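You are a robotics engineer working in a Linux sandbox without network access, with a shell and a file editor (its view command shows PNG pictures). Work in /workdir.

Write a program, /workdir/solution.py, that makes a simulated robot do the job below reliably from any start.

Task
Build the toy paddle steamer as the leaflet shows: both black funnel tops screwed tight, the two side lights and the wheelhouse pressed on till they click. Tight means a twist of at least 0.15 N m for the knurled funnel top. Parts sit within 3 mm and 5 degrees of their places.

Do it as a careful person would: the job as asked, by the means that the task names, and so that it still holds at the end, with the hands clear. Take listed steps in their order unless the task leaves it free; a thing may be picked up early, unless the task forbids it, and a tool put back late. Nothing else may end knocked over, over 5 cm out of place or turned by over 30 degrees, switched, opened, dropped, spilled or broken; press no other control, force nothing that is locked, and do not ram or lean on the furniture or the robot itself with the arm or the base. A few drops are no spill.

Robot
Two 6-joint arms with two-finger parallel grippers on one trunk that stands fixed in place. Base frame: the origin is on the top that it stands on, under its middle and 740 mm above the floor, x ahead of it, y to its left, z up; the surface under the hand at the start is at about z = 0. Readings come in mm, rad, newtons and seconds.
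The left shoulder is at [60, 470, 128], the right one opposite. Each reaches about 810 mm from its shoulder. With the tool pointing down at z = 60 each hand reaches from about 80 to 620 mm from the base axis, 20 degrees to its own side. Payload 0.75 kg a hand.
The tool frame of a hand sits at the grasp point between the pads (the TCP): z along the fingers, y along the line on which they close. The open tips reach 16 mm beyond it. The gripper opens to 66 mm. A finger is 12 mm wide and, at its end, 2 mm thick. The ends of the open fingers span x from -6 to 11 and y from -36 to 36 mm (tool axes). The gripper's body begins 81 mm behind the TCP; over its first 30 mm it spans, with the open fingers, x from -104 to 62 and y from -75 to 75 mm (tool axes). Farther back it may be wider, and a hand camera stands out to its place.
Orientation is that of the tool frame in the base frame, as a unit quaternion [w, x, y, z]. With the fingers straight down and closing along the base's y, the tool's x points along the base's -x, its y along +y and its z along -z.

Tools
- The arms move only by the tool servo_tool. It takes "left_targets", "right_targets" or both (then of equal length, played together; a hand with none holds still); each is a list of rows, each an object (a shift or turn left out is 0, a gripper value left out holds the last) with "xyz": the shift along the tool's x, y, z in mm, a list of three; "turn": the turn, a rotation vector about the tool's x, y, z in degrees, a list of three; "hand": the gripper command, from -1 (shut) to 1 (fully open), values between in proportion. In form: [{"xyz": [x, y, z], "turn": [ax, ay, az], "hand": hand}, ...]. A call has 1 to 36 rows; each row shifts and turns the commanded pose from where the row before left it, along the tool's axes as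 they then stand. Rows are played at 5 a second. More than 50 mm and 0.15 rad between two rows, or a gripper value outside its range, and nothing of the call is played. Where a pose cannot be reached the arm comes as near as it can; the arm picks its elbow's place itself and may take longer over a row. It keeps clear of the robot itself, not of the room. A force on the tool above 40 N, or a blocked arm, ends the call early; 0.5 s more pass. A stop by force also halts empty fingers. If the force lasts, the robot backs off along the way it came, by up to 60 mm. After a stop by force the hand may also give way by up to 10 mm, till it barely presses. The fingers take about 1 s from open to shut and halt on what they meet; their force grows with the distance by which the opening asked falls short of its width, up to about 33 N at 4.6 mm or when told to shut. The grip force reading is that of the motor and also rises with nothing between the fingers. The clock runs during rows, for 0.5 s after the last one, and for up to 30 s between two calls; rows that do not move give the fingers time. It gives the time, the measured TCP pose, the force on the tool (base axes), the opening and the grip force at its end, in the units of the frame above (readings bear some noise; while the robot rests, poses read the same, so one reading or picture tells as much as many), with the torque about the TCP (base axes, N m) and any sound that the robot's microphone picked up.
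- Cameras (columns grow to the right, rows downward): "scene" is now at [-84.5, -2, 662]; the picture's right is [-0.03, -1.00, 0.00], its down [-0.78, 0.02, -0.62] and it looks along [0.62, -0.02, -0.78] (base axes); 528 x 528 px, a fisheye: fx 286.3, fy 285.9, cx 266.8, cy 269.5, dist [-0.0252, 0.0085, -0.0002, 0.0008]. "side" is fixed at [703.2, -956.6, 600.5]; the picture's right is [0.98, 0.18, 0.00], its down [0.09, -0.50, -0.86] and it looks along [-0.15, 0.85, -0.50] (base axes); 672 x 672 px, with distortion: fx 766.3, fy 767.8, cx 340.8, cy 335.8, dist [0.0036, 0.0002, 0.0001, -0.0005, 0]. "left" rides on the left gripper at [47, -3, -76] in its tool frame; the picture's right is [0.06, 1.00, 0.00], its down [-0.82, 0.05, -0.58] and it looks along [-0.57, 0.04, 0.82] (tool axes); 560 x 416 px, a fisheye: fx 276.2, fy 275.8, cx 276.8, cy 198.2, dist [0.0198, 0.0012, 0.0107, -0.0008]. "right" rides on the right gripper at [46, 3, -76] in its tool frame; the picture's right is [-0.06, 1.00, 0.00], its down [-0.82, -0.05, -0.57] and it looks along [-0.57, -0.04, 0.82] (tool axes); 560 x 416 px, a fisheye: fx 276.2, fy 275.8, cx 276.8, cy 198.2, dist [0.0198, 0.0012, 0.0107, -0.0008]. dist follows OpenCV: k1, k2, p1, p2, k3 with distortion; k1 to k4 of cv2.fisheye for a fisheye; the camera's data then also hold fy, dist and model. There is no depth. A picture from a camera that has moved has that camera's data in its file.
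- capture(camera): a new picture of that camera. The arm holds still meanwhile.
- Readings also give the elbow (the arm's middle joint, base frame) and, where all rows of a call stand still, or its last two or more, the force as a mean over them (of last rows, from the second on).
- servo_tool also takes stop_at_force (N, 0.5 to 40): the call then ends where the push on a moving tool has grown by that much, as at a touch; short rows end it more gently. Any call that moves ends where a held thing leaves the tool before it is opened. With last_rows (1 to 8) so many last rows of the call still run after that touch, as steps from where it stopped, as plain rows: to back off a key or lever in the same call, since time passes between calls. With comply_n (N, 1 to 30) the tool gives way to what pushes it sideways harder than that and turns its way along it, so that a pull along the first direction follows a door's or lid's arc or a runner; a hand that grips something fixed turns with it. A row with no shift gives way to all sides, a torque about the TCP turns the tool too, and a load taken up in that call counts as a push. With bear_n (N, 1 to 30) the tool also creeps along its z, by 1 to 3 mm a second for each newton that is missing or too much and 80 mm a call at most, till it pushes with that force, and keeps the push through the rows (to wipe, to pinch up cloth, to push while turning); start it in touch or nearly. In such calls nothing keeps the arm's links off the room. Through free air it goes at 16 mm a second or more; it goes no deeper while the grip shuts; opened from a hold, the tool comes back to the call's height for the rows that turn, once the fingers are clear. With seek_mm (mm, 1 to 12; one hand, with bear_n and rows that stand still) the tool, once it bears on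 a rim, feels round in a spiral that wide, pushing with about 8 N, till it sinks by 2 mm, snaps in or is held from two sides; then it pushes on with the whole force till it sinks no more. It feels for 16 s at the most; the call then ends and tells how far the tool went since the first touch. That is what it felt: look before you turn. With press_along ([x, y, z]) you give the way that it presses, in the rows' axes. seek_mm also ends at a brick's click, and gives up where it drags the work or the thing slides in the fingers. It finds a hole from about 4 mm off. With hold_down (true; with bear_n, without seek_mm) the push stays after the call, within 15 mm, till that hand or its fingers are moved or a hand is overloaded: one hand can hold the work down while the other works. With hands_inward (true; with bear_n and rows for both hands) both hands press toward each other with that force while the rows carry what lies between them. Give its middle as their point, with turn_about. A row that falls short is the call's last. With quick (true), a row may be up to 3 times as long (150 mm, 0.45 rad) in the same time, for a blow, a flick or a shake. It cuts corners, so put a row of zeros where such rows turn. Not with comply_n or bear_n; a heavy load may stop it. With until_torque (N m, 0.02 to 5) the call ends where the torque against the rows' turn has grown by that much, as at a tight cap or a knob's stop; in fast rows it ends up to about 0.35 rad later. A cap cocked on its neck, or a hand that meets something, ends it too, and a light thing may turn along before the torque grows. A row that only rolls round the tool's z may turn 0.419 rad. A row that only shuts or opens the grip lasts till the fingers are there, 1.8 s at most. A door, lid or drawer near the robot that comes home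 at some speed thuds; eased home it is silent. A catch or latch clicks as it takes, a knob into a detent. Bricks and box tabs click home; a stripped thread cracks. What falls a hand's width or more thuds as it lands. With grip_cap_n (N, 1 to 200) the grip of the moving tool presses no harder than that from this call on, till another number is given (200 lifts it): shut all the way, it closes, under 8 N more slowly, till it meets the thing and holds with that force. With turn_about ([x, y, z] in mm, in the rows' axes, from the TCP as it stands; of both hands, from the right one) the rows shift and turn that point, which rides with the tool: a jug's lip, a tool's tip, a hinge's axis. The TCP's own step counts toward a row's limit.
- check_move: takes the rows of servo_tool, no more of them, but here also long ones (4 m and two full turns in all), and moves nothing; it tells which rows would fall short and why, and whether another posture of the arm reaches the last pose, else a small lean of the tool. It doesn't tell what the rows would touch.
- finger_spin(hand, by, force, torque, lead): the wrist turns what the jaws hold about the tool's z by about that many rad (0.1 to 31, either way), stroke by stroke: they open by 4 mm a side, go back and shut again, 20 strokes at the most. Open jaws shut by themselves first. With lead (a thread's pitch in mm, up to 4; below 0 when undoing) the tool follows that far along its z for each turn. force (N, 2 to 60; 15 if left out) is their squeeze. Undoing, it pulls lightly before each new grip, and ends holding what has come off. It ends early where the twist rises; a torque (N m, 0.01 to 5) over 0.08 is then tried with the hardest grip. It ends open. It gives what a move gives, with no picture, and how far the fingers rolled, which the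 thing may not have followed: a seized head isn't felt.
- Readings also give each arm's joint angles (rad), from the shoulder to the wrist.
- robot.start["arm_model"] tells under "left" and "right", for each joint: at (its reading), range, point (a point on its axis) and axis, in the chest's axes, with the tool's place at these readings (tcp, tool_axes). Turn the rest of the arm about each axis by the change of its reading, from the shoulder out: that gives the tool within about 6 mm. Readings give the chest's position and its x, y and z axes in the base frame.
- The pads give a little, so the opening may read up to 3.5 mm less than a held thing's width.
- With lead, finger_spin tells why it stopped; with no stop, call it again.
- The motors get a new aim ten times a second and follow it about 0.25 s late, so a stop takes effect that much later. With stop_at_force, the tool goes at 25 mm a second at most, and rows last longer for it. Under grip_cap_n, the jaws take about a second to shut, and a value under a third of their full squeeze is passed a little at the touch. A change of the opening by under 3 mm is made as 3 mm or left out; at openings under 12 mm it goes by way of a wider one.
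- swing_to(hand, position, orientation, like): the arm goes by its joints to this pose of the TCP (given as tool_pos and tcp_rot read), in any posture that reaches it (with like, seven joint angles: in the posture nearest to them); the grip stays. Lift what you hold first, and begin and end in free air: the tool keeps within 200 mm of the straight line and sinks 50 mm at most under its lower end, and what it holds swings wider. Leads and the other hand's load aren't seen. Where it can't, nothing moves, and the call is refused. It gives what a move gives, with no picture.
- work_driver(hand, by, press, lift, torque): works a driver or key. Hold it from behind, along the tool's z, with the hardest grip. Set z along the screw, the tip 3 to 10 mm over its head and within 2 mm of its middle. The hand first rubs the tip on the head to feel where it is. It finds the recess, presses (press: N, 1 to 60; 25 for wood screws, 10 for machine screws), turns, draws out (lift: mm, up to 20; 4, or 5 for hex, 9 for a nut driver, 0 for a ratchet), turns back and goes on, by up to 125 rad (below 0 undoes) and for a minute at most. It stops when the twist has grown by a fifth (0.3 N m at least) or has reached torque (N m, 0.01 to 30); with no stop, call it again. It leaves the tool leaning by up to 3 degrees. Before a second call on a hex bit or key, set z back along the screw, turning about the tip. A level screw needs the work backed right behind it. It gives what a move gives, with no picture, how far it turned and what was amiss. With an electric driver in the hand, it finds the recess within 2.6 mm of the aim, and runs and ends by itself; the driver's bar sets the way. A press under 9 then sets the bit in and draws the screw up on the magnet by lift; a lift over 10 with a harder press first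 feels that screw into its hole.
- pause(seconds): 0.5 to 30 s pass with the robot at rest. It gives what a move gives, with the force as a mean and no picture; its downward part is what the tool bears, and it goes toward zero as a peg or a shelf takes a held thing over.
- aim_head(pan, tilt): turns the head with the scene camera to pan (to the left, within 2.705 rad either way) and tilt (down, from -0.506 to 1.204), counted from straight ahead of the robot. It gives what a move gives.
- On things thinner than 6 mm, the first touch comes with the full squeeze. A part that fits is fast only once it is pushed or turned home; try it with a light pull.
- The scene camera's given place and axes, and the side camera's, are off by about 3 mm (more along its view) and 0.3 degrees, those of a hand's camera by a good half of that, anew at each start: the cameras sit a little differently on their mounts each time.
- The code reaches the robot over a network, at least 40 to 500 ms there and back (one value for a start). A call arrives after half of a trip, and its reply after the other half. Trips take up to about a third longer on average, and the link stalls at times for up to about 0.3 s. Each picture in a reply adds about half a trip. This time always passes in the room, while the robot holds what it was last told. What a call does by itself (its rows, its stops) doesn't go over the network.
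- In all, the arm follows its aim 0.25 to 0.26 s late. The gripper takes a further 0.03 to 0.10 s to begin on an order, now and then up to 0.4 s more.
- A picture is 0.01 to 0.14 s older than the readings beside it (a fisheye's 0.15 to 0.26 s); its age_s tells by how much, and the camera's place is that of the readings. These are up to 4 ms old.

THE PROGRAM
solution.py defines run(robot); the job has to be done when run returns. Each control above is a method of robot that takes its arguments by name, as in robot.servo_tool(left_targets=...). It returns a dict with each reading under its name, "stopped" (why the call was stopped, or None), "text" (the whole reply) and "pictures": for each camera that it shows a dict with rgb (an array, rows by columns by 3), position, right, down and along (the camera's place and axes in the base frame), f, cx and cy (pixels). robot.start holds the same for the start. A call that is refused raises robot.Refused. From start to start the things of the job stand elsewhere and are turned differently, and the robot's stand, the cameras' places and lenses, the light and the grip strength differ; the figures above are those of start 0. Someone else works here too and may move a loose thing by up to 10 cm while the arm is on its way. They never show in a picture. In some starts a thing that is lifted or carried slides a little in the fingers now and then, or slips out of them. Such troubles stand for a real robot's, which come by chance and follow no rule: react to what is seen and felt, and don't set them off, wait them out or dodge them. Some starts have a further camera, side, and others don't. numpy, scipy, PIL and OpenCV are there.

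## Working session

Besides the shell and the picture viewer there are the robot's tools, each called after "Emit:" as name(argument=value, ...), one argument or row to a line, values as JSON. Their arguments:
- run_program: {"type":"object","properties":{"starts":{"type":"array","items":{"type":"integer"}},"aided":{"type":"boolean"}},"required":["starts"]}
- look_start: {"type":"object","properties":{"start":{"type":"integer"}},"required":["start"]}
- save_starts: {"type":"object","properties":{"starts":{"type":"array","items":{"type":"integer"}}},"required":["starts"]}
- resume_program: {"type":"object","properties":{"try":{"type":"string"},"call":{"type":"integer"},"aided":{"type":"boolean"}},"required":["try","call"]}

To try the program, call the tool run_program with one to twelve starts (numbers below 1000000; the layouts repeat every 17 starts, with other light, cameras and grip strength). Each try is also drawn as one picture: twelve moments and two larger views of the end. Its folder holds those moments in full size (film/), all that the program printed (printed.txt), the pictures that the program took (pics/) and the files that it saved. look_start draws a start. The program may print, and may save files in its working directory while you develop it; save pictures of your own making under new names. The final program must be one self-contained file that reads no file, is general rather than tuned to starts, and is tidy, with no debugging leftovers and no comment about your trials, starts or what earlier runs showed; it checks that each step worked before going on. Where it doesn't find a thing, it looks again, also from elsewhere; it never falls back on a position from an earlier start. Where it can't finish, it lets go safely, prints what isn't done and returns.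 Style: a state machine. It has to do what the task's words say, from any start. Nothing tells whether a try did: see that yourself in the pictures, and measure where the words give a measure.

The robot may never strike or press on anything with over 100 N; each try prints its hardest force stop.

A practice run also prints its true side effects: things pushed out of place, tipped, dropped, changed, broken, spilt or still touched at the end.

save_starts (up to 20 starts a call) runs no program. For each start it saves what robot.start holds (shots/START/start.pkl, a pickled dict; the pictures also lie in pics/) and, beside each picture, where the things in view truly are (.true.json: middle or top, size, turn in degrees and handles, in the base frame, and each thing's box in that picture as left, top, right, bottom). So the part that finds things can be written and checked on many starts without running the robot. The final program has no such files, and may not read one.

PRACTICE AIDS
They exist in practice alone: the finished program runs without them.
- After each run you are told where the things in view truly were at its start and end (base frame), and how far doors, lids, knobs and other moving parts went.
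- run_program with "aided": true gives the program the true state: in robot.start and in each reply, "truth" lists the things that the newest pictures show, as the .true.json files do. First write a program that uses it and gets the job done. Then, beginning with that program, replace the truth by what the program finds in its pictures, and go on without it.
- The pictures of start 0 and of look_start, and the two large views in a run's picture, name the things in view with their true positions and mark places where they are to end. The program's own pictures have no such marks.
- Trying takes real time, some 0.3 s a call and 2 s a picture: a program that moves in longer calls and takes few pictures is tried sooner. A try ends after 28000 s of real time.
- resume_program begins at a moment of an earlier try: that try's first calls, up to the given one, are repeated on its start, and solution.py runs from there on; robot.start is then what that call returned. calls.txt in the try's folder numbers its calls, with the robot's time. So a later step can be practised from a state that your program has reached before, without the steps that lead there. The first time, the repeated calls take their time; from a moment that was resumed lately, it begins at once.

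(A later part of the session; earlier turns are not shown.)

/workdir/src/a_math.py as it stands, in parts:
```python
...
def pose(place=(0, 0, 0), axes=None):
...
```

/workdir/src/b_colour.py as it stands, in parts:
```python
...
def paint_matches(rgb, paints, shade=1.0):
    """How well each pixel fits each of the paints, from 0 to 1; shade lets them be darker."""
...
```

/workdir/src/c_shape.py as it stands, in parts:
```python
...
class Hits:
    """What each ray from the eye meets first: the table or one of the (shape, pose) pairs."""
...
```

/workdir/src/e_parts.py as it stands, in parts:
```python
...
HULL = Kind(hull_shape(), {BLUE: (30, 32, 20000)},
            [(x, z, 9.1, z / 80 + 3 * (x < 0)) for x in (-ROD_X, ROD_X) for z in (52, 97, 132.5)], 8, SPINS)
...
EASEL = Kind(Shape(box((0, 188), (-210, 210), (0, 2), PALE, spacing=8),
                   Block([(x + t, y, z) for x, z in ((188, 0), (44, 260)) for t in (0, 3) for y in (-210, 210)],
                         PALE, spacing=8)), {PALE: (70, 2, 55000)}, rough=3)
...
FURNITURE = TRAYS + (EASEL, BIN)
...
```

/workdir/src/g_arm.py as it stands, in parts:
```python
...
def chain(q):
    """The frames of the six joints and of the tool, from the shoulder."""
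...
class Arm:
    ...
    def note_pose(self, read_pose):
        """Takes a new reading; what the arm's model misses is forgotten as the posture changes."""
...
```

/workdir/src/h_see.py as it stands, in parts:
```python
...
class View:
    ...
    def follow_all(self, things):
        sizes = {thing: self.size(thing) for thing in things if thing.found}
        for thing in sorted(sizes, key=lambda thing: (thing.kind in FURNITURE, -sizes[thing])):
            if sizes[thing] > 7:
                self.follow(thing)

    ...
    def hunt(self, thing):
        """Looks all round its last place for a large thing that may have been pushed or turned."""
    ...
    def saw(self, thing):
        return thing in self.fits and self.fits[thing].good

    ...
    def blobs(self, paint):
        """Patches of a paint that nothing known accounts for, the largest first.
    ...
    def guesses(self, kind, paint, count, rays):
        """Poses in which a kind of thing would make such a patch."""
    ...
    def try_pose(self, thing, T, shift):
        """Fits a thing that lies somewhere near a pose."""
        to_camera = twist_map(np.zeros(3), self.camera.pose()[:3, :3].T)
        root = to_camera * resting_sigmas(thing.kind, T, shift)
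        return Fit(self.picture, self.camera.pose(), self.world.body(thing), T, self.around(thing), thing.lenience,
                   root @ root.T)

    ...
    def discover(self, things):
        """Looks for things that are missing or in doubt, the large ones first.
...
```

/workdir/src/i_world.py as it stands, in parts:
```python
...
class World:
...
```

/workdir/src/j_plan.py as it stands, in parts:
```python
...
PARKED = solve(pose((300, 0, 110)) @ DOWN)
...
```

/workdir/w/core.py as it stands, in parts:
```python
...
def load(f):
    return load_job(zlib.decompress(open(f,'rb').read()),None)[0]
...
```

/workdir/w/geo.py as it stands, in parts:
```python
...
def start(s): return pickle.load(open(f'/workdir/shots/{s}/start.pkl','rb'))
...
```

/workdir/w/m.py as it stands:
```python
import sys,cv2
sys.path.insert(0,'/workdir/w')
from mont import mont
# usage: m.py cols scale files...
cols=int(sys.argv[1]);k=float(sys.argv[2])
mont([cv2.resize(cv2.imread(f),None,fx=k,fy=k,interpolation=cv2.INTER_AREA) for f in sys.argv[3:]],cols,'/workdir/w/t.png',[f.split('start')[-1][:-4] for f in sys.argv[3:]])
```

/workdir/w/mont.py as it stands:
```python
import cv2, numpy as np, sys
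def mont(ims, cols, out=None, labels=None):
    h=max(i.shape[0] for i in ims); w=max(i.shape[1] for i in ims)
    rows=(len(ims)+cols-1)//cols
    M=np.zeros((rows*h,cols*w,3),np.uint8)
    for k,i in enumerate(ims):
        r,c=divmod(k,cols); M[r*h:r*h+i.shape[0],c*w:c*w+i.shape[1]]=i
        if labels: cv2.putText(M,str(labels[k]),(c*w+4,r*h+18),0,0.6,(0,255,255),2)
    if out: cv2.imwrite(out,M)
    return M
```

Emit:
run_program(
  starts=[102,103,104,105,106,107,108,109,110,111,112,113],
)

```text
start 102: the program ran to its end; ended at 1320 s after 926 calls; force stops 0; side effects: none; picture: runs/041_start102/film.png
truly, at the start (base frame, mm): steamer hull middle [524.0, -23.0, 68.0], turned 143.0 degrees; toy boiler middle [532.0, -278.0, 25.0], turned 90.0 degrees; paddle wheel middle [627.0, -280.0, 27.0], turned 90.0 degrees; steamer deck middle [432.0, -399.0, 27.0], turned 85.0 degrees; steamer cabin middle [626.0, -412.0, 21.0], turned 90.0 degrees; cabin roof middle [531.0, -401.0, 21.0], turned 90.0 degrees; steamer funnel middle [458.0, 233.0, 24.0], turned 90.0 degrees; steamer funnel middle [389.0, 209.0, 20.0], turned 140.0 degrees; life ring middle [576.0, 241.0, 9.0], turned 177.0 degrees; flag mast middle [458.0, 357.0, 54.0], turned 90.0 degrees; toy captain middle [486.0, 177.0, 19.0], turned -132.0 degrees; toy sailor middle [524.0, 225.0, 23.0], turned -68.0 degrees; knurled funnel top middle [631.0, 244.0, 12.0], turned 57.0 degrees; knurled funnel top middle [534.0, 306.0, 12.0], turned -166.0 degrees; red side light middle [615.0, 361.0, 12.0], turned 22.0 degrees; green side light middle [581.0, 357.0, 12.0], turned 153.0 degrees
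truly, at the end (base frame, mm): steamer hull middle [321.0, 381.0, 68.0], turned 43.0 degrees; toy boiler middle [311.0, 372.0, 41.0], turned -120.0 degrees; paddle wheel middle [216.0, 284.0, 29.0], turned 43.0 degrees; steamer deck middle [337.0, 397.0, 48.0], turned 43.0 degrees; steamer cabin middle [326.0, 386.0, 59.0], turned 43.0 degrees; cabin roof middle [326.0, 386.0, 85.0], turned 43.0 degrees; steamer funnel middle [331.0, 391.0, 104.0], turned 101.0 degrees; steamer funnel middle [290.0, 352.0, 104.0], turned 149.0 degrees; life ring middle [411.0, 467.0, 47.0], turned -124.0 degrees; flag mast middle [411.0, 467.0, 92.0], turned 46.0 degrees; toy captain middle [388.0, 446.0, 61.0], turned 26.0 degrees; toy sailor middle [260.0, 324.0, 61.0], turned 2.0 degrees; knurled funnel top middle [331.0, 390.0, 131.0], turned -165.0 degrees; knurled funnel top middle [290.0, 352.0, 131.0], turned -154.0 degrees; red side light middle [325.0, 439.0, 46.0], turned -35.0 degrees; green side light middle [379.0, 381.0, 46.0], turned 67.0 degrees

start 103: the program ran to its end; ended at 24 s after 16 calls; force stops 0; side effects: none; picture: runs/041_start103/film.png
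truly, at the start (base frame, mm): steamer hull middle [524.0, -70.0, 68.0], turned -157.0 degrees; toy boiler middle [537.0, -270.0, 25.0], turned 90.0 degrees; paddle wheel middle [632.0, -272.0, 27.0], turned 90.0 degrees; steamer deck middle [363.0, -365.0, 24.0], turned -62.0 degrees; steamer cabin middle [632.0, -393.0, 21.0], turned -76.0 degrees; cabin roof middle [537.0, -393.0, 21.0], turned 90.0 degrees; steamer funnel middle [457.0, 287.0, 24.0], turned -179.0 degrees; steamer funnel middle [374.0, 185.0, 20.0], turned -7.0 degrees; life ring middle [602.0, 356.0, 9.0], turned -40.0 degrees; flag mast middle [458.0, 357.0, 54.0], turned 90.0 degrees; toy captain middle [593.0, 255.0, 23.0], turned 121.0 degrees; toy sailor middle [562.0, 295.0, 23.0], turned 134.0 degrees; knurled funnel top middle [435.0, 156.0, 8.0], turned 50.0 degrees; knurled funnel top middle [657.0, 246.0, 12.0], turned 103.0 degrees; red side light middle [590.0, 180.0, 8.0], turned 100.0 degrees; green side light middle [481.0, 233.0, 12.0], turned 135.0 degrees
truly, at the end (base frame, mm): steamer hull middle [524.0, -70.0, 68.0], turned -157.0 degrees; toy boiler middle [537.0, -270.0, 25.0], turned 90.0 degrees; paddle wheel middle [632.0, -272.0, 27.0], turned 90.0 degrees; steamer deck middle [363.0, -365.0, 24.0], turned -62.0 degrees; steamer cabin middle [632.0, -393.0, 21.0], turned -76.0 degrees; cabin roof middle [537.0, -393.0, 21.0], turned 90.0 degrees; steamer funnel middle [457.0, 287.0, 24.0], turned -179.0 degrees; steamer funnel middle [374.0, 185.0, 20.0], turned -7.0 degrees; life ring middle [602.0, 356.0, 9.0], turned -40.0 degrees; flag mast middle [458.0, 357.0, 54.0], turned 90.0 degrees; toy captain middle [593.0, 255.0, 23.0], turned 121.0 degrees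; toy sailor middle [562.0, 295.0, 23.0], turned 134.0 degrees; knurled funnel top middle [435.0, 156.0, 8.0], turned 50.0 degrees; knurled funnel top middle [657.0, 246.0, 12.0], turned 103.0 degrees; red side light middle [590.0, 180.0, 8.0], turned 100.0 degrees; green side light middle [481.0, 233.0, 12.0], turned 135.0 degrees
Not done: boiler, paddle wheel, green light, red light, deck, cabin, roof, aft funnel, fore funnel, aft top, fore top, wheelhouse, sailor, captain, life ring, mast

start 104: the program ran to its end; ended at 1489 s after 1017 calls; force stops 0; side effects: none; picture: runs/041_start104/film.png
truly, at the start (base frame, mm): steamer hull middle [510.0, -86.0, 68.0], turned -8.0 degrees; toy boiler middle [542.0, -380.0, 25.0], turned 94.0 degrees; paddle wheel middle [637.0, -375.0, 27.0], turned 94.0 degrees; steamer deck middle [449.0, -501.0, 27.0], turned 96.0 degrees; steamer cabin middle [647.0, -506.0, 21.0], turned 94.0 degrees; cabin roof middle [552.0, -503.0, 21.0], turned 94.0 degrees; steamer funnel middle [353.0, 83.0, 20.0], turned 141.0 degrees; steamer funnel middle [437.0, 190.0, 24.0], turned 77.0 degrees; life ring middle [521.0, 251.0, 9.0], turned 163.0 degrees; flag mast middle [458.0, 257.0, 54.0], turned 90.0 degrees; toy captain middle [601.0, 190.0, 23.0], turned -131.0 degrees; toy sailor middle [581.0, 257.0, 23.0], turned 90.0 degrees; knurled funnel top middle [464.0, 118.0, 12.0], turned -141.0 degrees; knurled funnel top middle [657.0, 80.0, 8.0], turned -56.0 degrees; red side light middle [567.0, 125.0, 12.0], turned -172.0 degrees; green side light middle [533.0, 126.0, 12.0], turned 169.0 degrees
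truly, at the end (base frame, mm): steamer hull middle [336.0, 129.0, 68.0], turned 112.0 degrees; toy boiler middle [342.0, 114.0, 41.0], turned -177.0 degrees; paddle wheel middle [392.0, -3.0, 29.0], turned 111.0 degrees; steamer deck middle [328.0, 150.0, 48.0], turned 112.0 degrees; steamer cabin middle [334.0, 135.0, 59.0], turned 113.0 degrees; cabin roof middle [334.0, 134.0, 85.0], turned 112.0 degrees; steamer funnel middle [331.0, 141.0, 104.0], turned 113.0 degrees; steamer funnel middle [353.0, 89.0, 104.0], turned -47.0 degrees; life ring middle [290.0, 244.0, 47.0], turned 154.0 degrees; flag mast middle [290.0, 243.0, 92.0], turned 112.0 degrees; toy captain middle [302.0, 214.0, 61.0], turned -177.0 degrees; toy sailor middle [368.0, 51.0, 61.0], turned 135.0 degrees; knurled funnel top middle [352.0, 89.0, 131.0], turned -129.0 degrees; knurled funnel top middle [331.0, 141.0, 131.0], turned 76.0 degrees; red side light middle [283.0, 153.0, 46.0], turned -100.0 degrees; green side light middle [358.0, 183.0, 46.0], turned -132.0 degrees

start 105: the program ran to its end; ended at 1427 s after 942 calls; force stops 0; side effects: none; picture: runs/041_start105/film.png
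truly, at the start (base frame, mm): steamer hull middle [528.0, -37.0, 68.0], turned -169.0 degrees; toy boiler middle [547.0, -259.0, 25.0], turned 88.0 degrees; paddle wheel middle [642.0, -265.0, 27.0], turned 88.0 degrees; steamer deck middle [368.0, -374.0, 24.0], turned -129.0 degrees; steamer cabin middle [637.0, -396.0, 21.0], turned 88.0 degrees; cabin roof middle [552.0, -438.0, 22.0], turned 100.0 degrees; steamer funnel middle [441.0, 250.0, 24.0], turned 58.0 degrees; steamer funnel middle [342.0, 197.0, 20.0], turned 151.0 degrees; life ring middle [642.0, 357.0, 9.0], turned 90.0 degrees; flag mast middle [458.0, 357.0, 54.0], turned 90.0 degrees; toy captain middle [566.0, 219.0, 23.0], turned -103.0 degrees; toy sailor middle [533.0, 362.0, 23.0], turned -101.0 degrees; knurled funnel top middle [498.0, 215.0, 12.0], turned 131.0 degrees; knurled funnel top middle [519.0, 295.0, 12.0], turned 90.0 degrees; red side light middle [642.0, 233.0, 16.0], turned 90.0 degrees; green side light middle [592.0, 175.0, 8.0], turned -138.0 degrees
truly, at the end (base frame, mm): steamer hull middle [305.0, 373.0, 68.0], turned 40.0 degrees; toy boiler middle [294.0, 363.0, 41.0], turned -153.0 degrees; paddle wheel middle [197.0, 280.0, 29.0], turned 40.0 degrees; steamer deck middle [323.0, 388.0, 48.0], turned 40.0 degrees; steamer cabin middle [311.0, 377.0, 59.0], turned 40.0 degrees; cabin roof middle [311.0, 377.0, 85.0], turned 40.0 degrees; steamer funnel middle [273.0, 345.0, 104.0], turned 55.0 degrees; steamer funnel middle [315.0, 382.0, 104.0], turned 164.0 degrees; life ring middle [400.0, 453.0, 47.0], turned 147.0 degrees; flag mast middle [400.0, 453.0, 92.0], turned 38.0 degrees; toy captain middle [377.0, 433.0, 61.0], turned -143.0 degrees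; toy sailor middle [241.0, 319.0, 61.0], turned -28.0 degrees; knurled funnel top middle [315.0, 382.0, 131.0], turned -174.0 degrees; knurled funnel top middle [272.0, 346.0, 132.0], turned 58.0 degrees; red side light middle [312.0, 431.0, 46.0], turned 22.0 degrees; green side light middle [363.0, 369.0, 46.0], turned -10.0 degrees

start 106: the program ran to its end; ended at 1545 s after 883 calls; force stops 0; side effects: none; picture: runs/041_start106/film.png
truly, at the start (base frame, mm): steamer hull middle [530.0, -45.0, 68.0], turned -43.0 degrees; toy boiler middle [537.0, -270.0, 25.0], turned 90.0 degrees; paddle wheel middle [632.0, -272.0, 27.0], turned 90.0 degrees; steamer deck middle [373.0, -397.0, 23.0], turned 100.0 degrees; steamer cabin middle [632.0, -404.0, 21.0], turned 90.0 degrees; cabin roof middle [537.0, -393.0, 21.0], turned 90.0 degrees; steamer funnel middle [355.0, 210.0, 20.0], turned 153.0 degrees; steamer funnel middle [458.0, 223.0, 24.0], turned -18.0 degrees; life ring middle [642.0, 357.0, 9.0], turned 90.0 degrees; flag mast middle [458.0, 357.0, 54.0], turned 90.0 degrees; toy captain middle [571.0, 286.0, 23.0], turned -130.0 degrees; toy sailor middle [580.0, 178.0, 19.0], turned 154.0 degrees; knurled funnel top middle [508.0, 248.0, 12.0], turned 57.0 degrees; knurled funnel top middle [620.0, 310.0, 12.0], turned 171.0 degrees; red side light middle [504.0, 185.0, 8.0], turned -171.0 degrees; green side light middle [612.0, 271.0, 12.0], turned -95.0 degrees
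truly, at the end (base frame, mm): steamer hull middle [278.0, 374.0, 68.0], turned 32.0 degrees; toy boiler middle [265.0, 366.0, 41.0], turned -145.0 degrees; paddle wheel middle [156.0, 298.0, 29.0], turned 32.0 degrees; steamer deck middle [297.0, 386.0, 48.0], turned 32.0 degrees; steamer cabin middle [282.0, 378.0, 59.0], turned 32.0 degrees; cabin roof middle [282.0, 377.0, 85.0], turned 32.0 degrees; steamer funnel middle [288.0, 381.0, 104.0], turned 173.0 degrees; steamer funnel middle [242.0, 351.0, 104.0], turned -36.0 degrees; life ring middle [382.0, 441.0, 47.0], turned 132.0 degrees; flag mast middle [382.0, 440.0, 92.0], turned 34.0 degrees; toy captain middle [356.0, 424.0, 61.0], turned -159.0 degrees; toy sailor middle [206.0, 328.0, 61.0], turned -107.0 degrees; knurled funnel top middle [241.0, 351.0, 132.0], turned 46.0 degrees; knurled funnel top middle [289.0, 381.0, 131.0], turned 161.0 degrees; red side light middle [292.0, 431.0, 46.0], turned -49.0 degrees; green side light middle [335.0, 363.0, 46.0], turned 77.0 degrees

start 107: the program ran to its end; ended at 308 s after 163 calls; force stops 0; side effects: none; picture: runs/041_start107/film.png
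truly, at the start (base frame, mm): steamer hull middle [600.0, -97.0, 68.0], turned -68.0 degrees; toy boiler middle [534.0, -374.0, 25.0], turned 93.0 degrees; paddle wheel middle [629.0, -370.0, 27.0], turned 93.0 degrees; steamer deck middle [373.0, -488.0, 22.0], turned -82.0 degrees; steamer cabin middle [637.0, -502.0, 21.0], turned 93.0 degrees; cabin roof middle [542.0, -497.0, 21.0], turned 93.0 degrees; steamer funnel middle [409.0, 69.0, 20.0], turned 47.0 degrees; steamer funnel middle [458.0, 156.0, 24.0], turned -30.0 degrees; life ring middle [589.0, 263.0, 9.0], turned 15.0 degrees; flag mast middle [458.0, 257.0, 54.0], turned 90.0 degrees; toy captain middle [666.0, 177.0, 23.0], turned 170.0 degrees; toy sailor middle [562.0, 191.0, 23.0], turned -161.0 degrees; knurled funnel top middle [564.0, 127.0, 12.0], turned -89.0 degrees; knurled funnel top middle [519.0, 195.0, 12.0], turned 90.0 degrees; red side light middle [526.0, 144.0, 12.0], turned -150.0 degrees; green side light middle [643.0, 97.0, 17.0], turned 135.0 degrees
truly, at the end (base frame, mm): steamer hull middle [414.0, -69.0, 68.0], turned 65.0 degrees; toy boiler middle [407.0, -82.0, 41.0], turned 132.0 degrees; paddle wheel middle [352.0, -197.0, 29.0], turned 65.0 degrees; steamer deck middle [373.0, -488.0, 22.0], turned -82.0 degrees; steamer cabin middle [637.0, -502.0, 21.0], turned 93.0 degrees; cabin roof middle [542.0, -497.0, 21.0], turned 93.0 degrees; steamer funnel middle [409.0, 69.0, 20.0], turned 47.0 degrees; steamer funnel middle [456.0, 157.0, 24.0], turned -31.0 degrees; life ring middle [590.0, 261.0, 9.0], turned 14.0 degrees; flag mast middle [459.0, 258.0, 54.0], turned 89.0 degrees; toy captain middle [665.0, 174.0, 23.0], turned 169.0 degrees; toy sailor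 middle [561.0, 190.0, 23.0], turned -162.0 degrees; knurled funnel top middle [562.0, 126.0, 12.0], turned -90.0 degrees; knurled funnel top middle [519.0, 195.0, 12.0], turned 89.0 degrees; red side light middle [508.0, 164.0, 12.0], turned -59.0 degrees; green side light middle [640.0, 94.0, 17.0], turned 134.0 degrees
Not done: green light, red light, deck, cabin, roof, aft funnel, fore funnel, aft top, fore top, wheelhouse, sailor, captain, life ring, mast

start 108: the program ran to its end; ended at 1237 s after 922 calls; force stops 0; side effects: none; picture: runs/041_start108/film.png
truly, at the start (base frame, mm): steamer hull middle [492.0, -16.0, 68.0], turned 11.0 degrees; toy boiler middle [552.0, -280.0, 25.0], turned 86.0 degrees; paddle wheel middle [647.0, -288.0, 27.0], turned 86.0 degrees; steamer deck middle [444.0, -343.0, 27.0], turned -99.0 degrees; steamer cabin middle [638.0, -420.0, 21.0], turned 86.0 degrees; cabin roof middle [544.0, -403.0, 21.0], turned 86.0 degrees; steamer funnel middle [370.0, 184.0, 20.0], turned -175.0 degrees; steamer funnel middle [379.0, 254.0, 20.0], turned -125.0 degrees; life ring middle [595.0, 309.0, 9.0], turned -180.0 degrees; flag mast middle [458.0, 357.0, 54.0], turned 90.0 degrees; toy captain middle [500.0, 364.0, 23.0], turned -122.0 degrees; toy sailor middle [590.0, 210.0, 23.0], turned -167.0 degrees; knurled funnel top middle [519.0, 233.0, 12.0], turned 90.0 degrees; knurled funnel top middle [546.0, 174.0, 8.0], turned 29.0 degrees; red side light middle [587.0, 258.0, 12.0], turned -3.0 degrees; green side light middle [665.0, 236.0, 12.0], turned 86.0 degrees
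truly, at the end (base frame, mm): steamer hull middle [304.0, 348.0, 68.0], turned 57.0 degrees; toy boiler middle [296.0, 335.0, 41.0], turned 113.0 degrees; paddle wheel middle [225.0, 228.0, 29.0], turned 57.0 degrees; steamer deck middle [316.0, 368.0, 48.0], turned 57.0 degrees; steamer cabin middle [307.0, 353.0, 59.0], turned 57.0 degrees; cabin roof middle [307.0, 354.0, 85.0], turned 57.0 degrees; steamer funnel middle [280.0, 313.0, 104.0], turned -165.0 degrees; steamer funnel middle [311.0, 359.0, 104.0], turned -132.0 degrees; life ring middle [371.0, 453.0, 47.0], turned -144.0 degrees; flag mast middle [371.0, 452.0, 92.0], turned 58.0 degrees; toy captain middle [355.0, 427.0, 61.0], turned -47.0 degrees; toy sailor middle [258.0, 278.0, 61.0], turned -41.0 degrees; knurled funnel top middle [280.0, 312.0, 131.0], turned 91.0 degrees; knurled funnel top middle [311.0, 359.0, 131.0], turned 85.0 degrees; red side light middle [293.0, 405.0, 46.0], turned -129.0 degrees; green side light middle [360.0, 362.0, 46.0], turned 170.0 degrees

start 109: the program ran to its end; ended at 1495 s after 955 calls; force stops 0; side effects: none; picture: runs/041_start109/film.png
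truly, at the start (base frame, mm): steamer hull middle [485.0, -34.0, 68.0], turned 86.0 degrees; toy boiler middle [537.0, -270.0, 25.0], turned 90.0 degrees; paddle wheel middle [632.0, -272.0, 27.0], turned 90.0 degrees; steamer deck middle [422.0, -356.0, 27.0], turned 68.0 degrees; steamer cabin middle [632.0, -404.0, 21.0], turned 90.0 degrees; cabin roof middle [537.0, -393.0, 21.0], turned 90.0 degrees; steamer funnel middle [453.0, 265.0, 24.0], turned -108.0 degrees; steamer funnel middle [368.0, 191.0, 20.0], turned 159.0 degrees; life ring middle [524.0, 177.0, 5.0], turned -20.0 degrees; flag mast middle [458.0, 357.0, 54.0], turned 90.0 degrees; toy captain middle [667.0, 359.0, 23.0], turned -148.0 degrees; toy sailor middle [585.0, 333.0, 23.0], turned 5.0 degrees; knurled funnel top middle [519.0, 233.0, 12.0], turned 90.0 degrees; knurled funnel top middle [633.0, 243.0, 12.0], turned 86.0 degrees; red side light middle [578.0, 291.0, 12.0], turned 47.0 degrees; green side light middle [524.0, 278.0, 12.0], turned -1.0 degrees
truly, at the end (base frame, mm): steamer hull middle [293.0, 361.0, 68.0], turned 32.0 degrees; toy boiler middle [281.0, 353.0, 41.0], turned 91.0 degrees; paddle wheel middle [172.0, 284.0, 29.0], turned 32.0 degrees; steamer deck middle [312.0, 373.0, 48.0], turned 32.0 degrees; steamer cabin middle [298.0, 364.0, 59.0], turned 32.0 degrees; cabin roof middle [298.0, 364.0, 85.0], turned 32.0 degrees; steamer funnel middle [303.0, 368.0, 104.0], turned -93.0 degrees; steamer funnel middle [256.0, 339.0, 104.0], turned -176.0 degrees; life ring middle [399.0, 427.0, 47.0], turned 74.0 degrees; flag mast middle [397.0, 426.0, 92.0], turned 32.0 degrees; toy captain middle [371.0, 411.0, 61.0], turned 76.0 degrees; toy sailor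 middle [221.0, 316.0, 61.0], turned 97.0 degrees; knurled funnel top middle [256.0, 338.0, 131.0], turned 90.0 degrees; knurled funnel top middle [304.0, 368.0, 132.0], turned -44.0 degrees; red side light middle [307.0, 417.0, 46.0], turned -77.0 degrees; green side light middle [349.0, 350.0, 46.0], turned 56.0 degrees

start 110: the program ran to its end; ended at 1330 s after 882 calls; force stops 0; side effects: none; picture: runs/041_start110/film.png
truly, at the start (base frame, mm): steamer hull middle [509.0, 52.0, 68.0], turned 30.0 degrees; toy boiler middle [549.0, -220.0, 25.0], turned 85.0 degrees; paddle wheel middle [644.0, -231.0, 27.0], turned 85.0 degrees; steamer deck middle [379.0, -287.0, 26.0], turned 17.0 degrees; steamer cabin middle [631.0, -363.0, 21.0], turned 85.0 degrees; cabin roof middle [538.0, -343.0, 21.0], turned 85.0 degrees; steamer funnel middle [445.0, 316.0, 24.0], turned -95.0 degrees; steamer funnel middle [409.0, 212.0, 20.0], turned 30.0 degrees; life ring middle [622.0, 379.0, 9.0], turned -92.0 degrees; flag mast middle [458.0, 407.0, 54.0], turned 90.0 degrees; toy captain middle [603.0, 331.0, 23.0], turned -169.0 degrees; toy sailor middle [581.0, 407.0, 23.0], turned 90.0 degrees; knurled funnel top middle [544.0, 264.0, 12.0], turned 143.0 degrees; knurled funnel top middle [509.0, 330.0, 12.0], turned -120.0 degrees; red side light middle [666.0, 323.0, 12.0], turned 174.0 degrees; green side light middle [557.0, 353.0, 12.0], turned 96.0 degrees
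truly, at the end (base frame, mm): steamer hull middle [284.0, 369.0, 68.0], turned 40.0 degrees; toy boiler middle [273.0, 360.0, 41.0], turned 77.0 degrees; paddle wheel middle [177.0, 275.0, 29.0], turned 41.0 degrees; steamer deck middle [302.0, 384.0, 48.0], turned 40.0 degrees; steamer cabin middle [288.0, 373.0, 59.0], turned 41.0 degrees; cabin roof middle [289.0, 373.0, 85.0], turned 40.0 degrees; steamer funnel middle [294.0, 378.0, 104.0], turned -92.0 degrees; steamer funnel middle [251.0, 341.0, 104.0], turned 38.0 degrees; life ring middle [380.0, 450.0, 47.0], turned -61.0 degrees; flag mast middle [379.0, 449.0, 92.0], turned 40.0 degrees; toy captain middle [356.0, 430.0, 61.0], turned -19.0 degrees; toy sailor middle [221.0, 314.0, 61.0], turned 141.0 degrees; knurled funnel top middle [294.0, 378.0, 131.0], turned -158.0 degrees; knurled funnel top middle [251.0, 341.0, 131.0], turned -146.0 degrees; red side light middle [290.0, 427.0, 46.0], turned 151.0 degrees; green side light middle [342.0, 366.0, 46.0], turned 71.0 degrees

start 111: the program ran to its end; ended at 1412 s after 902 calls; force stops 0; side effects: none; picture: runs/041_start111/film.png
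truly, at the start (base frame, mm): steamer hull middle [493.0, 121.0, 68.0], turned -19.0 degrees; toy boiler middle [543.0, -171.0, 25.0], turned 88.0 degrees; paddle wheel middle [638.0, -176.0, 27.0], turned 88.0 degrees; steamer deck middle [378.0, -290.0, 24.0], turned 99.0 degrees; steamer cabin middle [634.0, -308.0, 21.0], turned 88.0 degrees; cabin roof middle [539.0, -294.0, 21.0], turned 88.0 degrees; steamer funnel middle [396.0, 271.0, 20.0], turned 64.0 degrees; steamer funnel middle [444.0, 418.0, 24.0], turned 113.0 degrees; life ring middle [642.0, 457.0, 9.0], turned 90.0 degrees; flag mast middle [458.0, 457.0, 54.0], turned 90.0 degrees; toy captain middle [581.0, 333.0, 23.0], turned 90.0 degrees; toy sailor middle [601.0, 443.0, 23.0], turned 163.0 degrees; knurled funnel top middle [615.0, 381.0, 12.0], turned 31.0 degrees; knurled funnel top middle [523.0, 353.0, 12.0], turned 159.0 degrees; red side light middle [575.0, 283.0, 8.0], turned -10.0 degrees; green side light middle [657.0, 282.0, 8.0], turned -93.0 degrees
truly, at the end (base frame, mm): steamer hull middle [427.0, 154.0, 68.0], turned 44.0 degrees; toy boiler middle [417.0, 144.0, 41.0], turned 87.0 degrees; paddle wheel middle [324.0, 54.0, 29.0], turned 44.0 degrees; steamer deck middle [444.0, 170.0, 48.0], turned 44.0 degrees; steamer cabin middle [432.0, 157.0, 59.0], turned 44.0 degrees; cabin roof middle [432.0, 157.0, 85.0], turned 44.0 degrees; steamer funnel middle [436.0, 162.0, 104.0], turned 49.0 degrees; steamer funnel middle [396.0, 124.0, 104.0], turned 15.0 degrees; life ring middle [516.0, 241.0, 47.0], turned 102.0 degrees; flag mast middle [516.0, 241.0, 92.0], turned 44.0 degrees; toy captain middle [494.0, 219.0, 61.0], turned -31.0 degrees; toy sailor middle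 [368.0, 96.0, 61.0], turned -147.0 degrees; knurled funnel top middle [436.0, 163.0, 131.0], turned -15.0 degrees; knurled funnel top middle [396.0, 124.0, 131.0], turned 114.0 degrees; red side light middle [429.0, 212.0, 46.0], turned -118.0 degrees; green side light middle [485.0, 154.0, 46.0], turned 33.0 degrees

start 112: the program ran to its end; ended at 1496 s after 895 calls; force stops 0; side effects: none; picture: runs/041_start112/film.png
truly, at the start (base frame, mm): steamer hull middle [526.0, -34.0, 68.0], turned 108.0 degrees; toy boiler middle [531.0, -280.0, 25.0], turned 90.0 degrees; paddle wheel middle [626.0, -282.0, 27.0], turned 90.0 degrees; steamer deck middle [368.0, -380.0, 26.0], turned -46.0 degrees; steamer cabin middle [625.0, -414.0, 21.0], turned 90.0 degrees; cabin roof middle [530.0, -403.0, 21.0], turned 90.0 degrees; steamer funnel middle [378.0, 168.0, 20.0], turned -16.0 degrees; steamer funnel middle [446.0, 315.0, 24.0], turned -40.0 degrees; life ring middle [610.0, 223.0, 9.0], turned 134.0 degrees; flag mast middle [458.0, 357.0, 54.0], turned 90.0 degrees; toy captain middle [547.0, 175.0, 19.0], turned -40.0 degrees; toy sailor middle [504.0, 336.0, 23.0], turned -6.0 degrees; knurled funnel top middle [519.0, 233.0, 12.0], turned 90.0 degrees; knurled funnel top middle [469.0, 250.0, 12.0], turned 62.0 degrees; red side light middle [544.0, 351.0, 12.0], turned 126.0 degrees; green side light middle [519.0, 279.0, 12.0], turned 114.0 degrees
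truly, at the end (base frame, mm): steamer hull middle [294.0, 336.0, 68.0], turned -57.0 degrees; toy boiler middle [286.0, 349.0, 41.0], turned 3.0 degrees; paddle wheel middle [215.0, 456.0, 29.0], turned -57.0 degrees; steamer deck middle [307.0, 316.0, 48.0], turned -57.0 degrees; steamer cabin middle [297.0, 331.0, 59.0], turned -58.0 degrees; cabin roof middle [299.0, 331.0, 85.0], turned -57.0 degrees; steamer funnel middle [302.0, 325.0, 104.0], turned 6.0 degrees; steamer funnel middle [271.0, 373.0, 104.0], turned -131.0 degrees; life ring middle [361.0, 231.0, 47.0], turned 139.0 degrees; flag mast middle [362.0, 232.0, 92.0], turned -58.0 degrees; toy captain middle [345.0, 257.0, 61.0], turned 34.0 degrees; toy sailor middle [249.0, 406.0, 61.0], turned -52.0 degrees; knurled funnel top middle [302.0, 326.0, 131.0], turned 87.0 degrees; knurled funnel top middle [271.0, 372.0, 131.0], turned 52.0 degrees; red side light middle [351.0, 323.0, 46.0], turned -59.0 degrees; green side light middle [284.0, 279.0, 46.0], turned -77.0 degrees

start 113: the program ran to its end; ended at 1421 s after 874 calls; force stops 0; side effects: none; picture: runs/041_start113/film.png
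truly, at the start (base frame, mm): steamer hull middle [567.0, -39.0, 68.0], turned -25.0 degrees; toy boiler middle [545.0, -231.0, 25.0], turned 87.0 degrees; paddle wheel middle [640.0, -239.0, 27.0], turned 87.0 degrees; steamer deck middle [444.0, -307.0, 26.0], turned -91.0 degrees; steamer cabin middle [616.0, -375.0, 21.0], turned 73.0 degrees; cabin roof middle [538.0, -354.0, 21.0], turned 87.0 degrees; steamer funnel middle [439.0, 363.0, 24.0], turned 146.0 degrees; steamer funnel middle [380.0, 269.0, 20.0], turned 89.0 degrees; life ring middle [499.0, 398.0, 9.0], turned -76.0 degrees; flag mast middle [458.0, 407.0, 54.0], turned 90.0 degrees; toy captain middle [461.0, 295.0, 23.0], turned -113.0 degrees; toy sailor middle [610.0, 355.0, 23.0], turned 100.0 degrees; knurled funnel top middle [536.0, 226.0, 8.0], turned -57.0 degrees; knurled funnel top middle [511.0, 291.0, 12.0], turned 28.0 degrees; red side light middle [659.0, 289.0, 12.0], turned -14.0 degrees; green side light middle [629.0, 230.0, 8.0], turned 178.0 degrees
truly, at the end (base frame, mm): steamer hull middle [352.0, 159.0, 68.0], turned 90.0 degrees; toy boiler middle [351.0, 145.0, 41.0], turned -126.0 degrees; paddle wheel middle [349.0, 15.0, 29.0], turned 90.0 degrees; steamer deck middle [351.0, 182.0, 48.0], turned 90.0 degrees; steamer cabin middle [352.0, 166.0, 59.0], turned 89.0 degrees; cabin roof middle [352.0, 165.0, 85.0], turned 90.0 degrees; steamer funnel middle [351.0, 116.0, 104.0], turned 73.0 degrees; steamer funnel middle [352.0, 172.0, 104.0], turned 90.0 degrees; life ring middle [351.0, 284.0, 47.0], turned -49.0 degrees; flag mast middle [351.0, 283.0, 92.0], turned 90.0 degrees; toy captain middle [351.0, 252.0, 61.0], turned 150.0 degrees; toy sailor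 middle [351.0, 75.0, 61.0], turned 108.0 degrees; knurled funnel top middle [352.0, 172.0, 131.0], turned -22.0 degrees; knurled funnel top middle [352.0, 116.0, 131.0], turned 4.0 degrees; red side light middle [312.0, 201.0, 46.0], turned -13.0 degrees; green side light middle [392.0, 201.0, 46.0], turned 82.0 degrees
```

```bash
cd /workdir/w; md5sum ../solution.py; cut -c1-150 ../runs/041_start103/calls.txt; ls ../runs/041_start103/pics; python m.py 2 1.0 ../runs/041_start103/pics/00[1-9]_scene.png ../runs/041_start103/pics/01?_scene.png 2>&1 | tail -1; sed -n '/def discover/,/^$/p;/def fits_in/,/^$/p;/def guesses/,/^$/p;/def blobs/,/def guesses/p' ../src/h_see.py | head -120
```

```text
f44715673f141555e67202152e70e744  ../solution.py
1 4.8 s servo_tool
2 5.6 s swing_to
3 11.0 s servo_tool
4 11.8 s swing_to
5 13.0 s aim_head
6 14.2 s pause
7 14.2 s capture
8 16.6 s aim_head
9 17.7 s pause
10 17.8 s capture
11 20.0 s aim_head
12 21.1 s pause
13 21.2 s capture
14 23.1 s aim_head
15 24.2 s pause
16 24.3 s capture
000_left.json
000_left.png
000_right.json
000_right.png
000_scene.json
000_scene.png
000_side.json
000_side.png
009_scene.json
009_scene.png
012_scene.json
012_scene.png
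015_scene.json
015_scene.png
018_scene.json
018_scene.png
    def blobs(self, paint):
        """Patches of a paint that nothing known accounts for, the largest first.

        Each comes as its pixel count, some of its rays, and whether it is in whole view.
        """
        for v, u in self.picture.regions(paint):
            sample = np.random.default_rng(0).choice(len(u), min(len(u), 150), replace=False)
            pixels = np.c_[u, v][sample]
            camera = self.camera.pose()
            rays = self.picture.rays(pixels) @ camera[:3, :3].T
            hits = Hits(self.world.placed() + self.world.arm_shapes(), camera[:3, 3], rays)
            known = (np.isin(hits.paint, (paint, UNSEEN, HOLE, PALE, STEEL) + (GLOSSY_BLACK,) * (paint == BLACK))
                     | ~self.picture.inside(pixels, 0))
            if known.mean() < 0.6 and rays[~known, 2].max() < -0.25:
                yield len(u) * (1 - known.mean()), rays[~known], not self.covered[v, u].any()

    def guesses(self, kind, paint, count, rays):
    def guesses(self, kind, paint, count, rays):
        """Poses in which a kind of thing would make such a patch."""
        eye = self.camera.pose()[:3, 3]
        x, z, usual_area = kind.patches[paint]
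        for rest in kind.rests:
            height, floor = apply(rest, (x, 0, z))[2], 0
            for _ in range(3):
                points = eye + rays * ((floor + height - eye[2]) / rays[:, 2:])
                middle = points.mean(0)
                floor = self.world.floor(middle) + 8 * (kind in PLATES)
            area = count * (norm(middle - eye) / self.picture.focal[0]) ** 2
            if not (0.25 < area / usual_area < 2.4 and on_table(middle)):
                continue
            if kind in FURNITURE:
                near = points[points[:, 0] < np.percentile(points[:, 0], 50)]
                yield pose((middle[0] - x, middle[1], 0))
                yield pose(((points.min(0) + points.max(0)) / 2 - (x, 0, 0)) * (1, 1, 0))
                yield pose((near[:, 0].min() - kind.shape.low[0], near[:, 1].mean(), 0))
                continue
            along = heading(np.linalg.svd(points - middle, full_matrices=False)[2][0])
            turns = 1 if kind.round and abs(rest[2, 2]) > 0.5 else 2 if kind.large else 8
            for yaw in along + np.arange(turns) * 2 * np.pi / turns:
                T = turn(2, yaw) @ rest
                yield pose(middle - apply(T, (x, 0, z))) @ T

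    def discover(self, things):
        """Looks for things that are missing or in doubt, the large ones first.

    def fits_in(self, thing, T):
        """Whether a thing at this pose is outside all others; a tray's thin rim does not count."""
        others = [other.placed() for other in self.world.known(thing) if other.kind not in TRAYS]
        apart = min((norm(apply(T, thing.kind.shape.centre) - apply(S, shape.centre)) for shape, S in others),
                    default=99)
        return apart > 14 and gaps(others, apply(T, thing.kind.probes), 0).min() > -4
```

View /workdir/w/t.png

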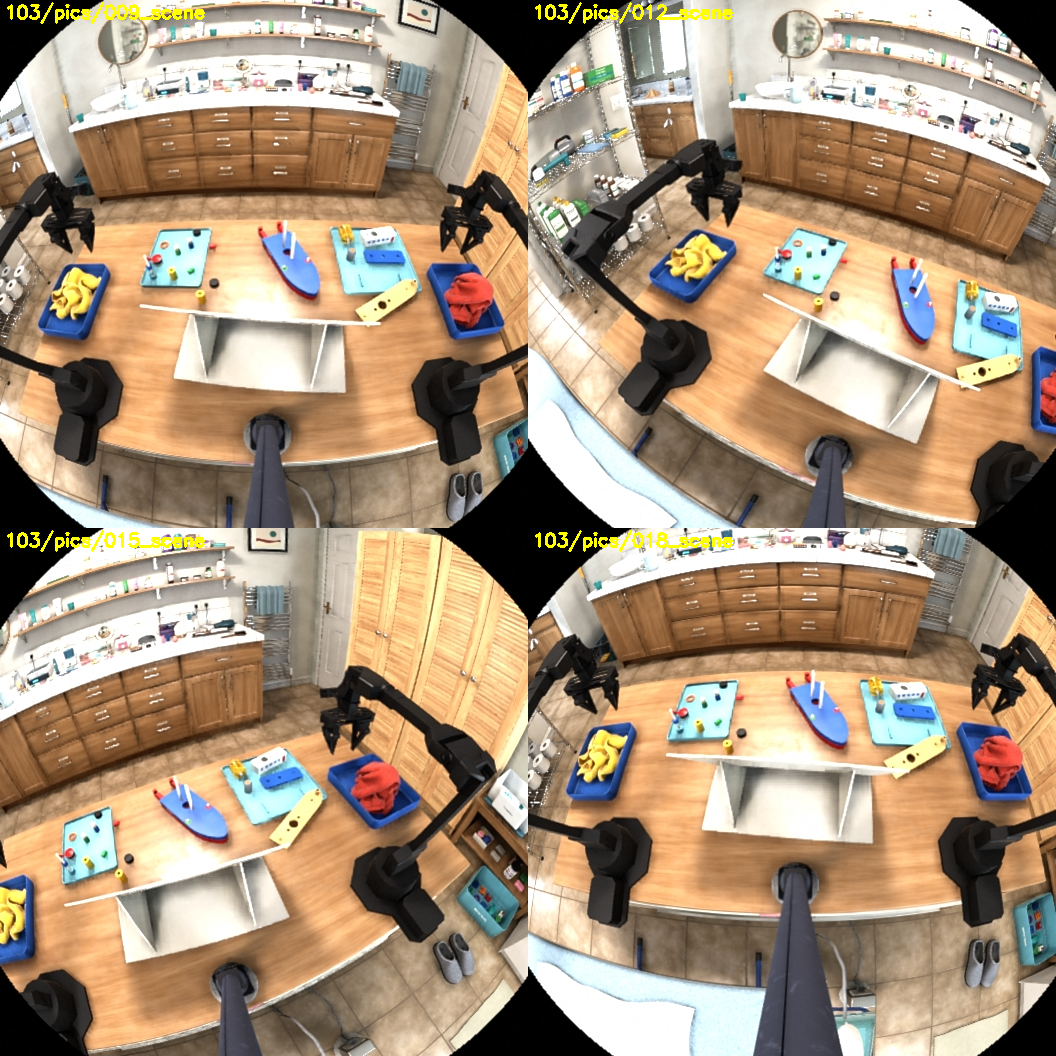

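```bash
cd /workdir/w; sed -n '/def discover/,/def fits_in/p' ../src/h_see.py; sed -n '/^class Fit/,/^class View/p' ../src/h_see.py | tail -42; grep -n "HARD_TO_FIT" ../src/*.py; cat ../runs/041_start103/pics/009_scene.json
```

```text
    def discover(self, things):
        """Looks for things that are missing or in doubt, the large ones first.

        A part that is not in whole view is too easily mistaken, and is only marked for another look.
        """
        for large in (True, False):
            for paint in PAINTS:
                wanted = [thing for thing in things if paint in thing.kind.patches and thing.kind.large == large]
                for count, rays, whole in self.blobs(paint) if wanted else ():
                    kinds = {thing.kind: thing for thing in sorted(wanted[::-1],
                                                                   key=lambda thing: -thing.trust * thing.found)
                             if whole and thing.kind not in FURNITURE + (HULL,) or not thing.found}
                    fits = [(self.try_pose(thing, T, 2 + 0.1 * kind.shape.radius), thing)
                            for kind, thing in kinds.items() for T in self.guesses(kind, paint, count, rays)]
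                    fit, thing = max([(fit, thing) for fit, thing in fits if self.convincing(fit, thing, rays)],
                                     key=lambda pair: pair[0].score, default=(None, None))
                    if fit is None or thing.found and fit.score < thing.trust + 0.1:
                        continue
                    if thing.kind in FURNITURE or whole and norm(fit.guess[:3, 3]) < 330 + 4 * thing.kind.shape.radius:
                        self.adopt(thing, fit.pose())
                        thing.trust = fit.score
                    elif not thing.found:
                        thing.put(None, fit.pose(), 0)

    def convincing(self, fit, thing, rays):
        """Whether a fit is good, covers the patch, and leaves the thing outside all others."""
        T = fit.pose()
        covered = (Hits([(thing.kind.shape, T)], fit.camera[:3, 3], rays).body == 0).mean()
        if thing.kind in FURNITURE or not fit.good or covered < 0.7:
            return thing.kind in FURNITURE and fit.good and covered > 0.55
        least = 0.68 if thing.kind is TOP else 0.42 + 4 / fit.count
        return self.fits_in(thing, T) and (thing.kind.large or fit.score > least - 1.5 * thing.lenience)

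    def fits_in(self, thing, T):
            blur = self.blur(outline, cov)
            if blur < 0.9:
                break
            count = int(np.clip(100 + 900 * blur / size, 150, 900))
            twists = mean + random.standard_normal((count, 6)) @ np.linalg.cholesky(cov).T
            pixels = self.picture.project(apply(nudged(self.guess, twists), outline.points))
            side = max(1.8, min(0.6 * blur, 0.25 * size, 9))
            score = outline.agreement(pixels, side).mean(1) - 0.002 * ((twists @ weight) * twists).sum(1)
            best = twists[np.argsort(score)[-14:]]
            mean, cov = best.mean(0), np.cov(best.T) + 0.06 * cov
        self.twist = mean

    def refine(self, cov, blur):
        """Draws the outline onto the picture's edges, allowing for a shape that looks a little fat or thin."""
        prior = np.pad(np.linalg.inv(cov), (0, 1))
        prior[6, 6] = 0.3 ** -2
        state = np.r_[self.twist, 0]
        for reach in [reach for reach in (10, 7, 5) if reach < blur] + [4, 3, 2, 2]:
            outline = self.outline
            offsets, sure, lit = outline.measure(reach)
            slopes = np.c_[self.slopes(outline), outline.own[0] * 1.0 - outline.own[1]]
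            wanted = offsets + slopes[:, :6] @ state[:6]
            for _ in range(2):
                misfit = wanted - slopes @ state
                weighted = slopes.T * sure / (1 + (misfit / (0.45 * reach)) ** 2) ** 2 / max(0.7, reach / 5) ** 2
                weight, pull = weighted @ slopes, weighted @ wanted
                state = np.linalg.solve(weight + prior, pull)
            self.twist = state[:6]
            outline.move(nudged(self.guess, self.twist))
        self.misfit = wanted - slopes @ state
        self.count = lit.sum()
        self.score = (sure * np.exp(-0.5 * self.misfit ** 2)).sum() / max(self.count, 1)
        fat = weight[:6, 6] / (weight[6, 6] + prior[6, 6])
        self.weight, self.pull = weight[:6, :6] - np.outer(fat, weight[6, :6]), pull[:6] - fat * pull[6]

    @property
    def good(self):
        return self.score > ((0.27 if self.body[0][0] in HARD_TO_FIT else 0.36 - self.lenience)
                             + 2.5 / max(self.count, 1))


class View:
../src/h_see.py:7:HARD_TO_FIT = [kind.shape for kind in FURNITURE + (HULL,)]
../src/h_see.py:95:        return self.score > ((0.27 if self.body[0][0] in HARD_TO_FIT else 0.36 - self.lenience)
{"position": [-81.8, 0.0, 666.0], "right": [0.0003, -1.0, 0.0], "down": [-0.7506, -0.0003, -0.6608], "along": [0.6608, 0.0002, -0.7506], "f": 286.3, "cx": 266.8, "cy": 269.5, "fy": 285.9, "dist": [-0.0252, 0.0085, -0.0002, 0.0008], "model": "fisheye", "age_s": 0.251}
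```

Emit:
save_starts(
  starts=[103,200,201,202,203,204,205,206,207,208,209,210,211,212,213,214,215,216,217,218],
)

```text
shots/103: start.pkl, pics/000_scene.true.json, pics/000_right.true.json, pics/000_left.true.json, pics/000_side.true.json
shots/200: start.pkl, pics/000_scene.true.json, pics/000_right.true.json, pics/000_left.true.json, pics/000_side.true.json
shots/201: start.pkl, pics/000_scene.true.json, pics/000_right.true.json, pics/000_left.true.json, pics/000_side.true.json
shots/202: start.pkl, pics/000_scene.true.json, pics/000_right.true.json, pics/000_left.true.json, pics/000_side.true.json
shots/203: start.pkl, pics/000_scene.true.json, pics/000_right.true.json, pics/000_left.true.json, pics/000_side.true.json
shots/204: start.pkl, pics/000_scene.true.json, pics/000_right.true.json, pics/000_left.true.json, pics/000_side.true.json
shots/205: start.pkl, pics/000_scene.true.json, pics/000_right.true.json, pics/000_left.true.json, pics/000_side.true.json
shots/206: start.pkl, pics/000_scene.true.json, pics/000_right.true.json, pics/000_left.true.json, pics/000_side.true.json
shots/207: start.pkl, pics/000_scene.true.json, pics/000_right.true.json, pics/000_left.true.json, pics/000_side.true.json
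shots/208: start.pkl, pics/000_scene.true.json, pics/000_right.true.json, pics/000_left.true.json, pics/000_side.true.json
shots/209: start.pkl, pics/000_scene.true.json, pics/000_right.true.json, pics/000_left.true.json, pics/000_side.true.json
shots/210: start.pkl, pics/000_scene.true.json, pics/000_right.true.json, pics/000_left.true.json, pics/000_side.true.json
shots/211: start.pkl, pics/000_scene.true.json, pics/000_right.true.json, pics/000_left.true.json, pics/000_side.true.json
shots/212: start.pkl, pics/000_scene.true.json, pics/000_right.true.json, pics/000_left.true.json, pics/000_side.true.json
shots/213: start.pkl, pics/000_scene.true.json, pics/000_right.true.json, pics/000_left.true.json, pics/000_side.true.json
shots/214: start.pkl, pics/000_scene.true.json, pics/000_right.true.json, pics/000_left.true.json, pics/000_side.true.json
shots/215: start.pkl, pics/000_scene.true.json, pics/000_right.true.json, pics/000_left.true.json, pics/000_side.true.json
shots/216: start.pkl, pics/000_scene.true.json, pics/000_right.true.json, pics/000_left.true.json, pics/000_side.true.json
shots/217: start.pkl, pics/000_scene.true.json, pics/000_right.true.json, pics/000_left.true.json, pics/000_side.true.json
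shots/218: start.pkl, pics/000_scene.true.json, pics/000_right.true.json, pics/000_left.true.json, pics/000_side.true.json
```

```bash
cd /workdir/w; sed -n '/^class View/,/def blobs/p' ../src/h_see.py | sed -n '/def try_pose/,/^$/p;/def adopt/,/^$/p;/def hunt/,/def saw/p' | head -70
```

```text
    def hunt(self, thing):
        """Looks all round its last place for a large thing that may have been pushed or turned."""
        T = thing.pose()
        for reach, turns in ((0, (0, -0.25, 0.25, -0.5, 0.5)), (45, (0, -0.4, 0.4)), (90, (0, -0.4, 0.4))):
            places = np.unique((reach * turn(2, np.arange(8) * np.pi / 4)[:, :3, 0]).round(), axis=0)
            fits = [self.try_pose(thing, nudged(T, np.r_[place, 0, 0, yaw]), 20) for place in places for yaw in turns]
            best = max(fits, key=lambda fit: fit.score * (fit.count > 80))
            if best.count > 80 and best.score > 0.5:
                self.adopt(thing, station_poses(station(best.pose())))
                return

    def saw(self, thing):
```

```bash
cd /workdir/w; cat > head.py <<'E'
# replays the first look round from the head, for runs with pictures
import os;os.environ['OPENBLAS_NUM_THREADS']='1'
from core import *
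import sys
START=pickle.load(open('/workdir/shots/103/start.pkl','rb'))
def pic(f):
    d=json.load(open(f[:-4]+'.json'));d['rgb']=cv2.imread(f)[:,:,::-1].copy();return d
def fresh(start=START):
    w=World(start)
    for a in w.arms: a.note_pose(a.shoulder@chain(PARKED)[6]);a.q=PARKED.copy()
    return w
def survey(files,w,verbose=False):
    wanted=[t for t in w.things.values() if t.kind in FURNITURE+(HULL,)]
    for n,f in enumerate(files):
        view=w.view('scene',pic(f));view.follow_all(wanted);w.hull.found=view.saw(w.hull)
        if verbose:
            print('gain',w.gains['scene'])
            for c,rays,whole in view.blobs(PALE):
                fits=[view.try_pose(w.things['easel'],T,30) for T in view.guesses(EASEL,PALE,c,rays)]
                if c>2000: print('  blob',c,[(round(f.score,2),f.pose()[:2,3].round(),round((Hits([(EASEL.shape,f.pose())],f.camera[:3,3],rays).body==0).mean(),2)) for f in fits])
            cv2.imwrite('h%d.png'%n,np.hstack([np.clip(view.picture.rgb[:,:,::-1]*255,0,255).astype(np.uint8),np.dstack([np.uint8(255*(paint_matches(view.picture.rgb,[PALE])[PALE]>.5))]*3)]))
        view.discover(wanted)
        if not w.hull.found and w.hull.pose()[:3,3].any(): view.hunt(w.hull)
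        if verbose: print([(t.name,t.pose()[:2,3].round(),round(t.trust,2)) for t in wanted if t.found])
        if all(t.found for t in wanted): break
    return n+1,wanted
if __name__=='__main__':
    survey(sorted(glob.glob('/workdir/runs/041_start103/pics/*_scene.png'))[1:],fresh(),True)
E
python head.py 2>&1 | sed 's/np.float64//g; s/array//g'; python m.py 1 0.9 h0.png h3.png
```

```text
Traceback (most recent call last):
  File "/workdir/w/head.py", line 28, in <module>
    survey(sorted(glob.glob('/workdir/runs/041_start103/pics/*_scene.png'))[1:],fresh(),True)
                                                                                ~~~~~^^
  File "/workdir/w/head.py", line 10, in fresh
    for a in w.arms: a.note_pose(a.shoulder@chain(PARKED)[6]);a.q=PARKED.copy()
                                                              ^^^
AttributeError: property 'q' of 'Arm' object has no setter[ WARN:0@0.005] global loadsave.cpp:275 findDecoder imread_('h0.png'): can't open/read file: check file path/integrity
Traceback (most recent call last):
  File "/workdir/w/m.py", line 6, in <module>
    mont([cv2.resize(cv2.imread(f),None,fx=k,fy=k,interpolation=cv2.INTER_AREA) for f in sys.argv[3:]],cols,'/workdir/w/t.png',[f.split('start')[-1][:-4] for f in sys.argv[3:]])
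          ~~~~~~~~~~^^^^^^^^^^^^^^^^^^^^^^^^^^^^^^^^^^^^^^^^^^^^^^^^^^^^^^^^^^^
cv2.error: OpenCV(4.12.0) /io/opencv/modules/imgproc/src/resize.cpp:4208: error: (-215:Assertion failed) !ssize.empty() in function 'resize'
```

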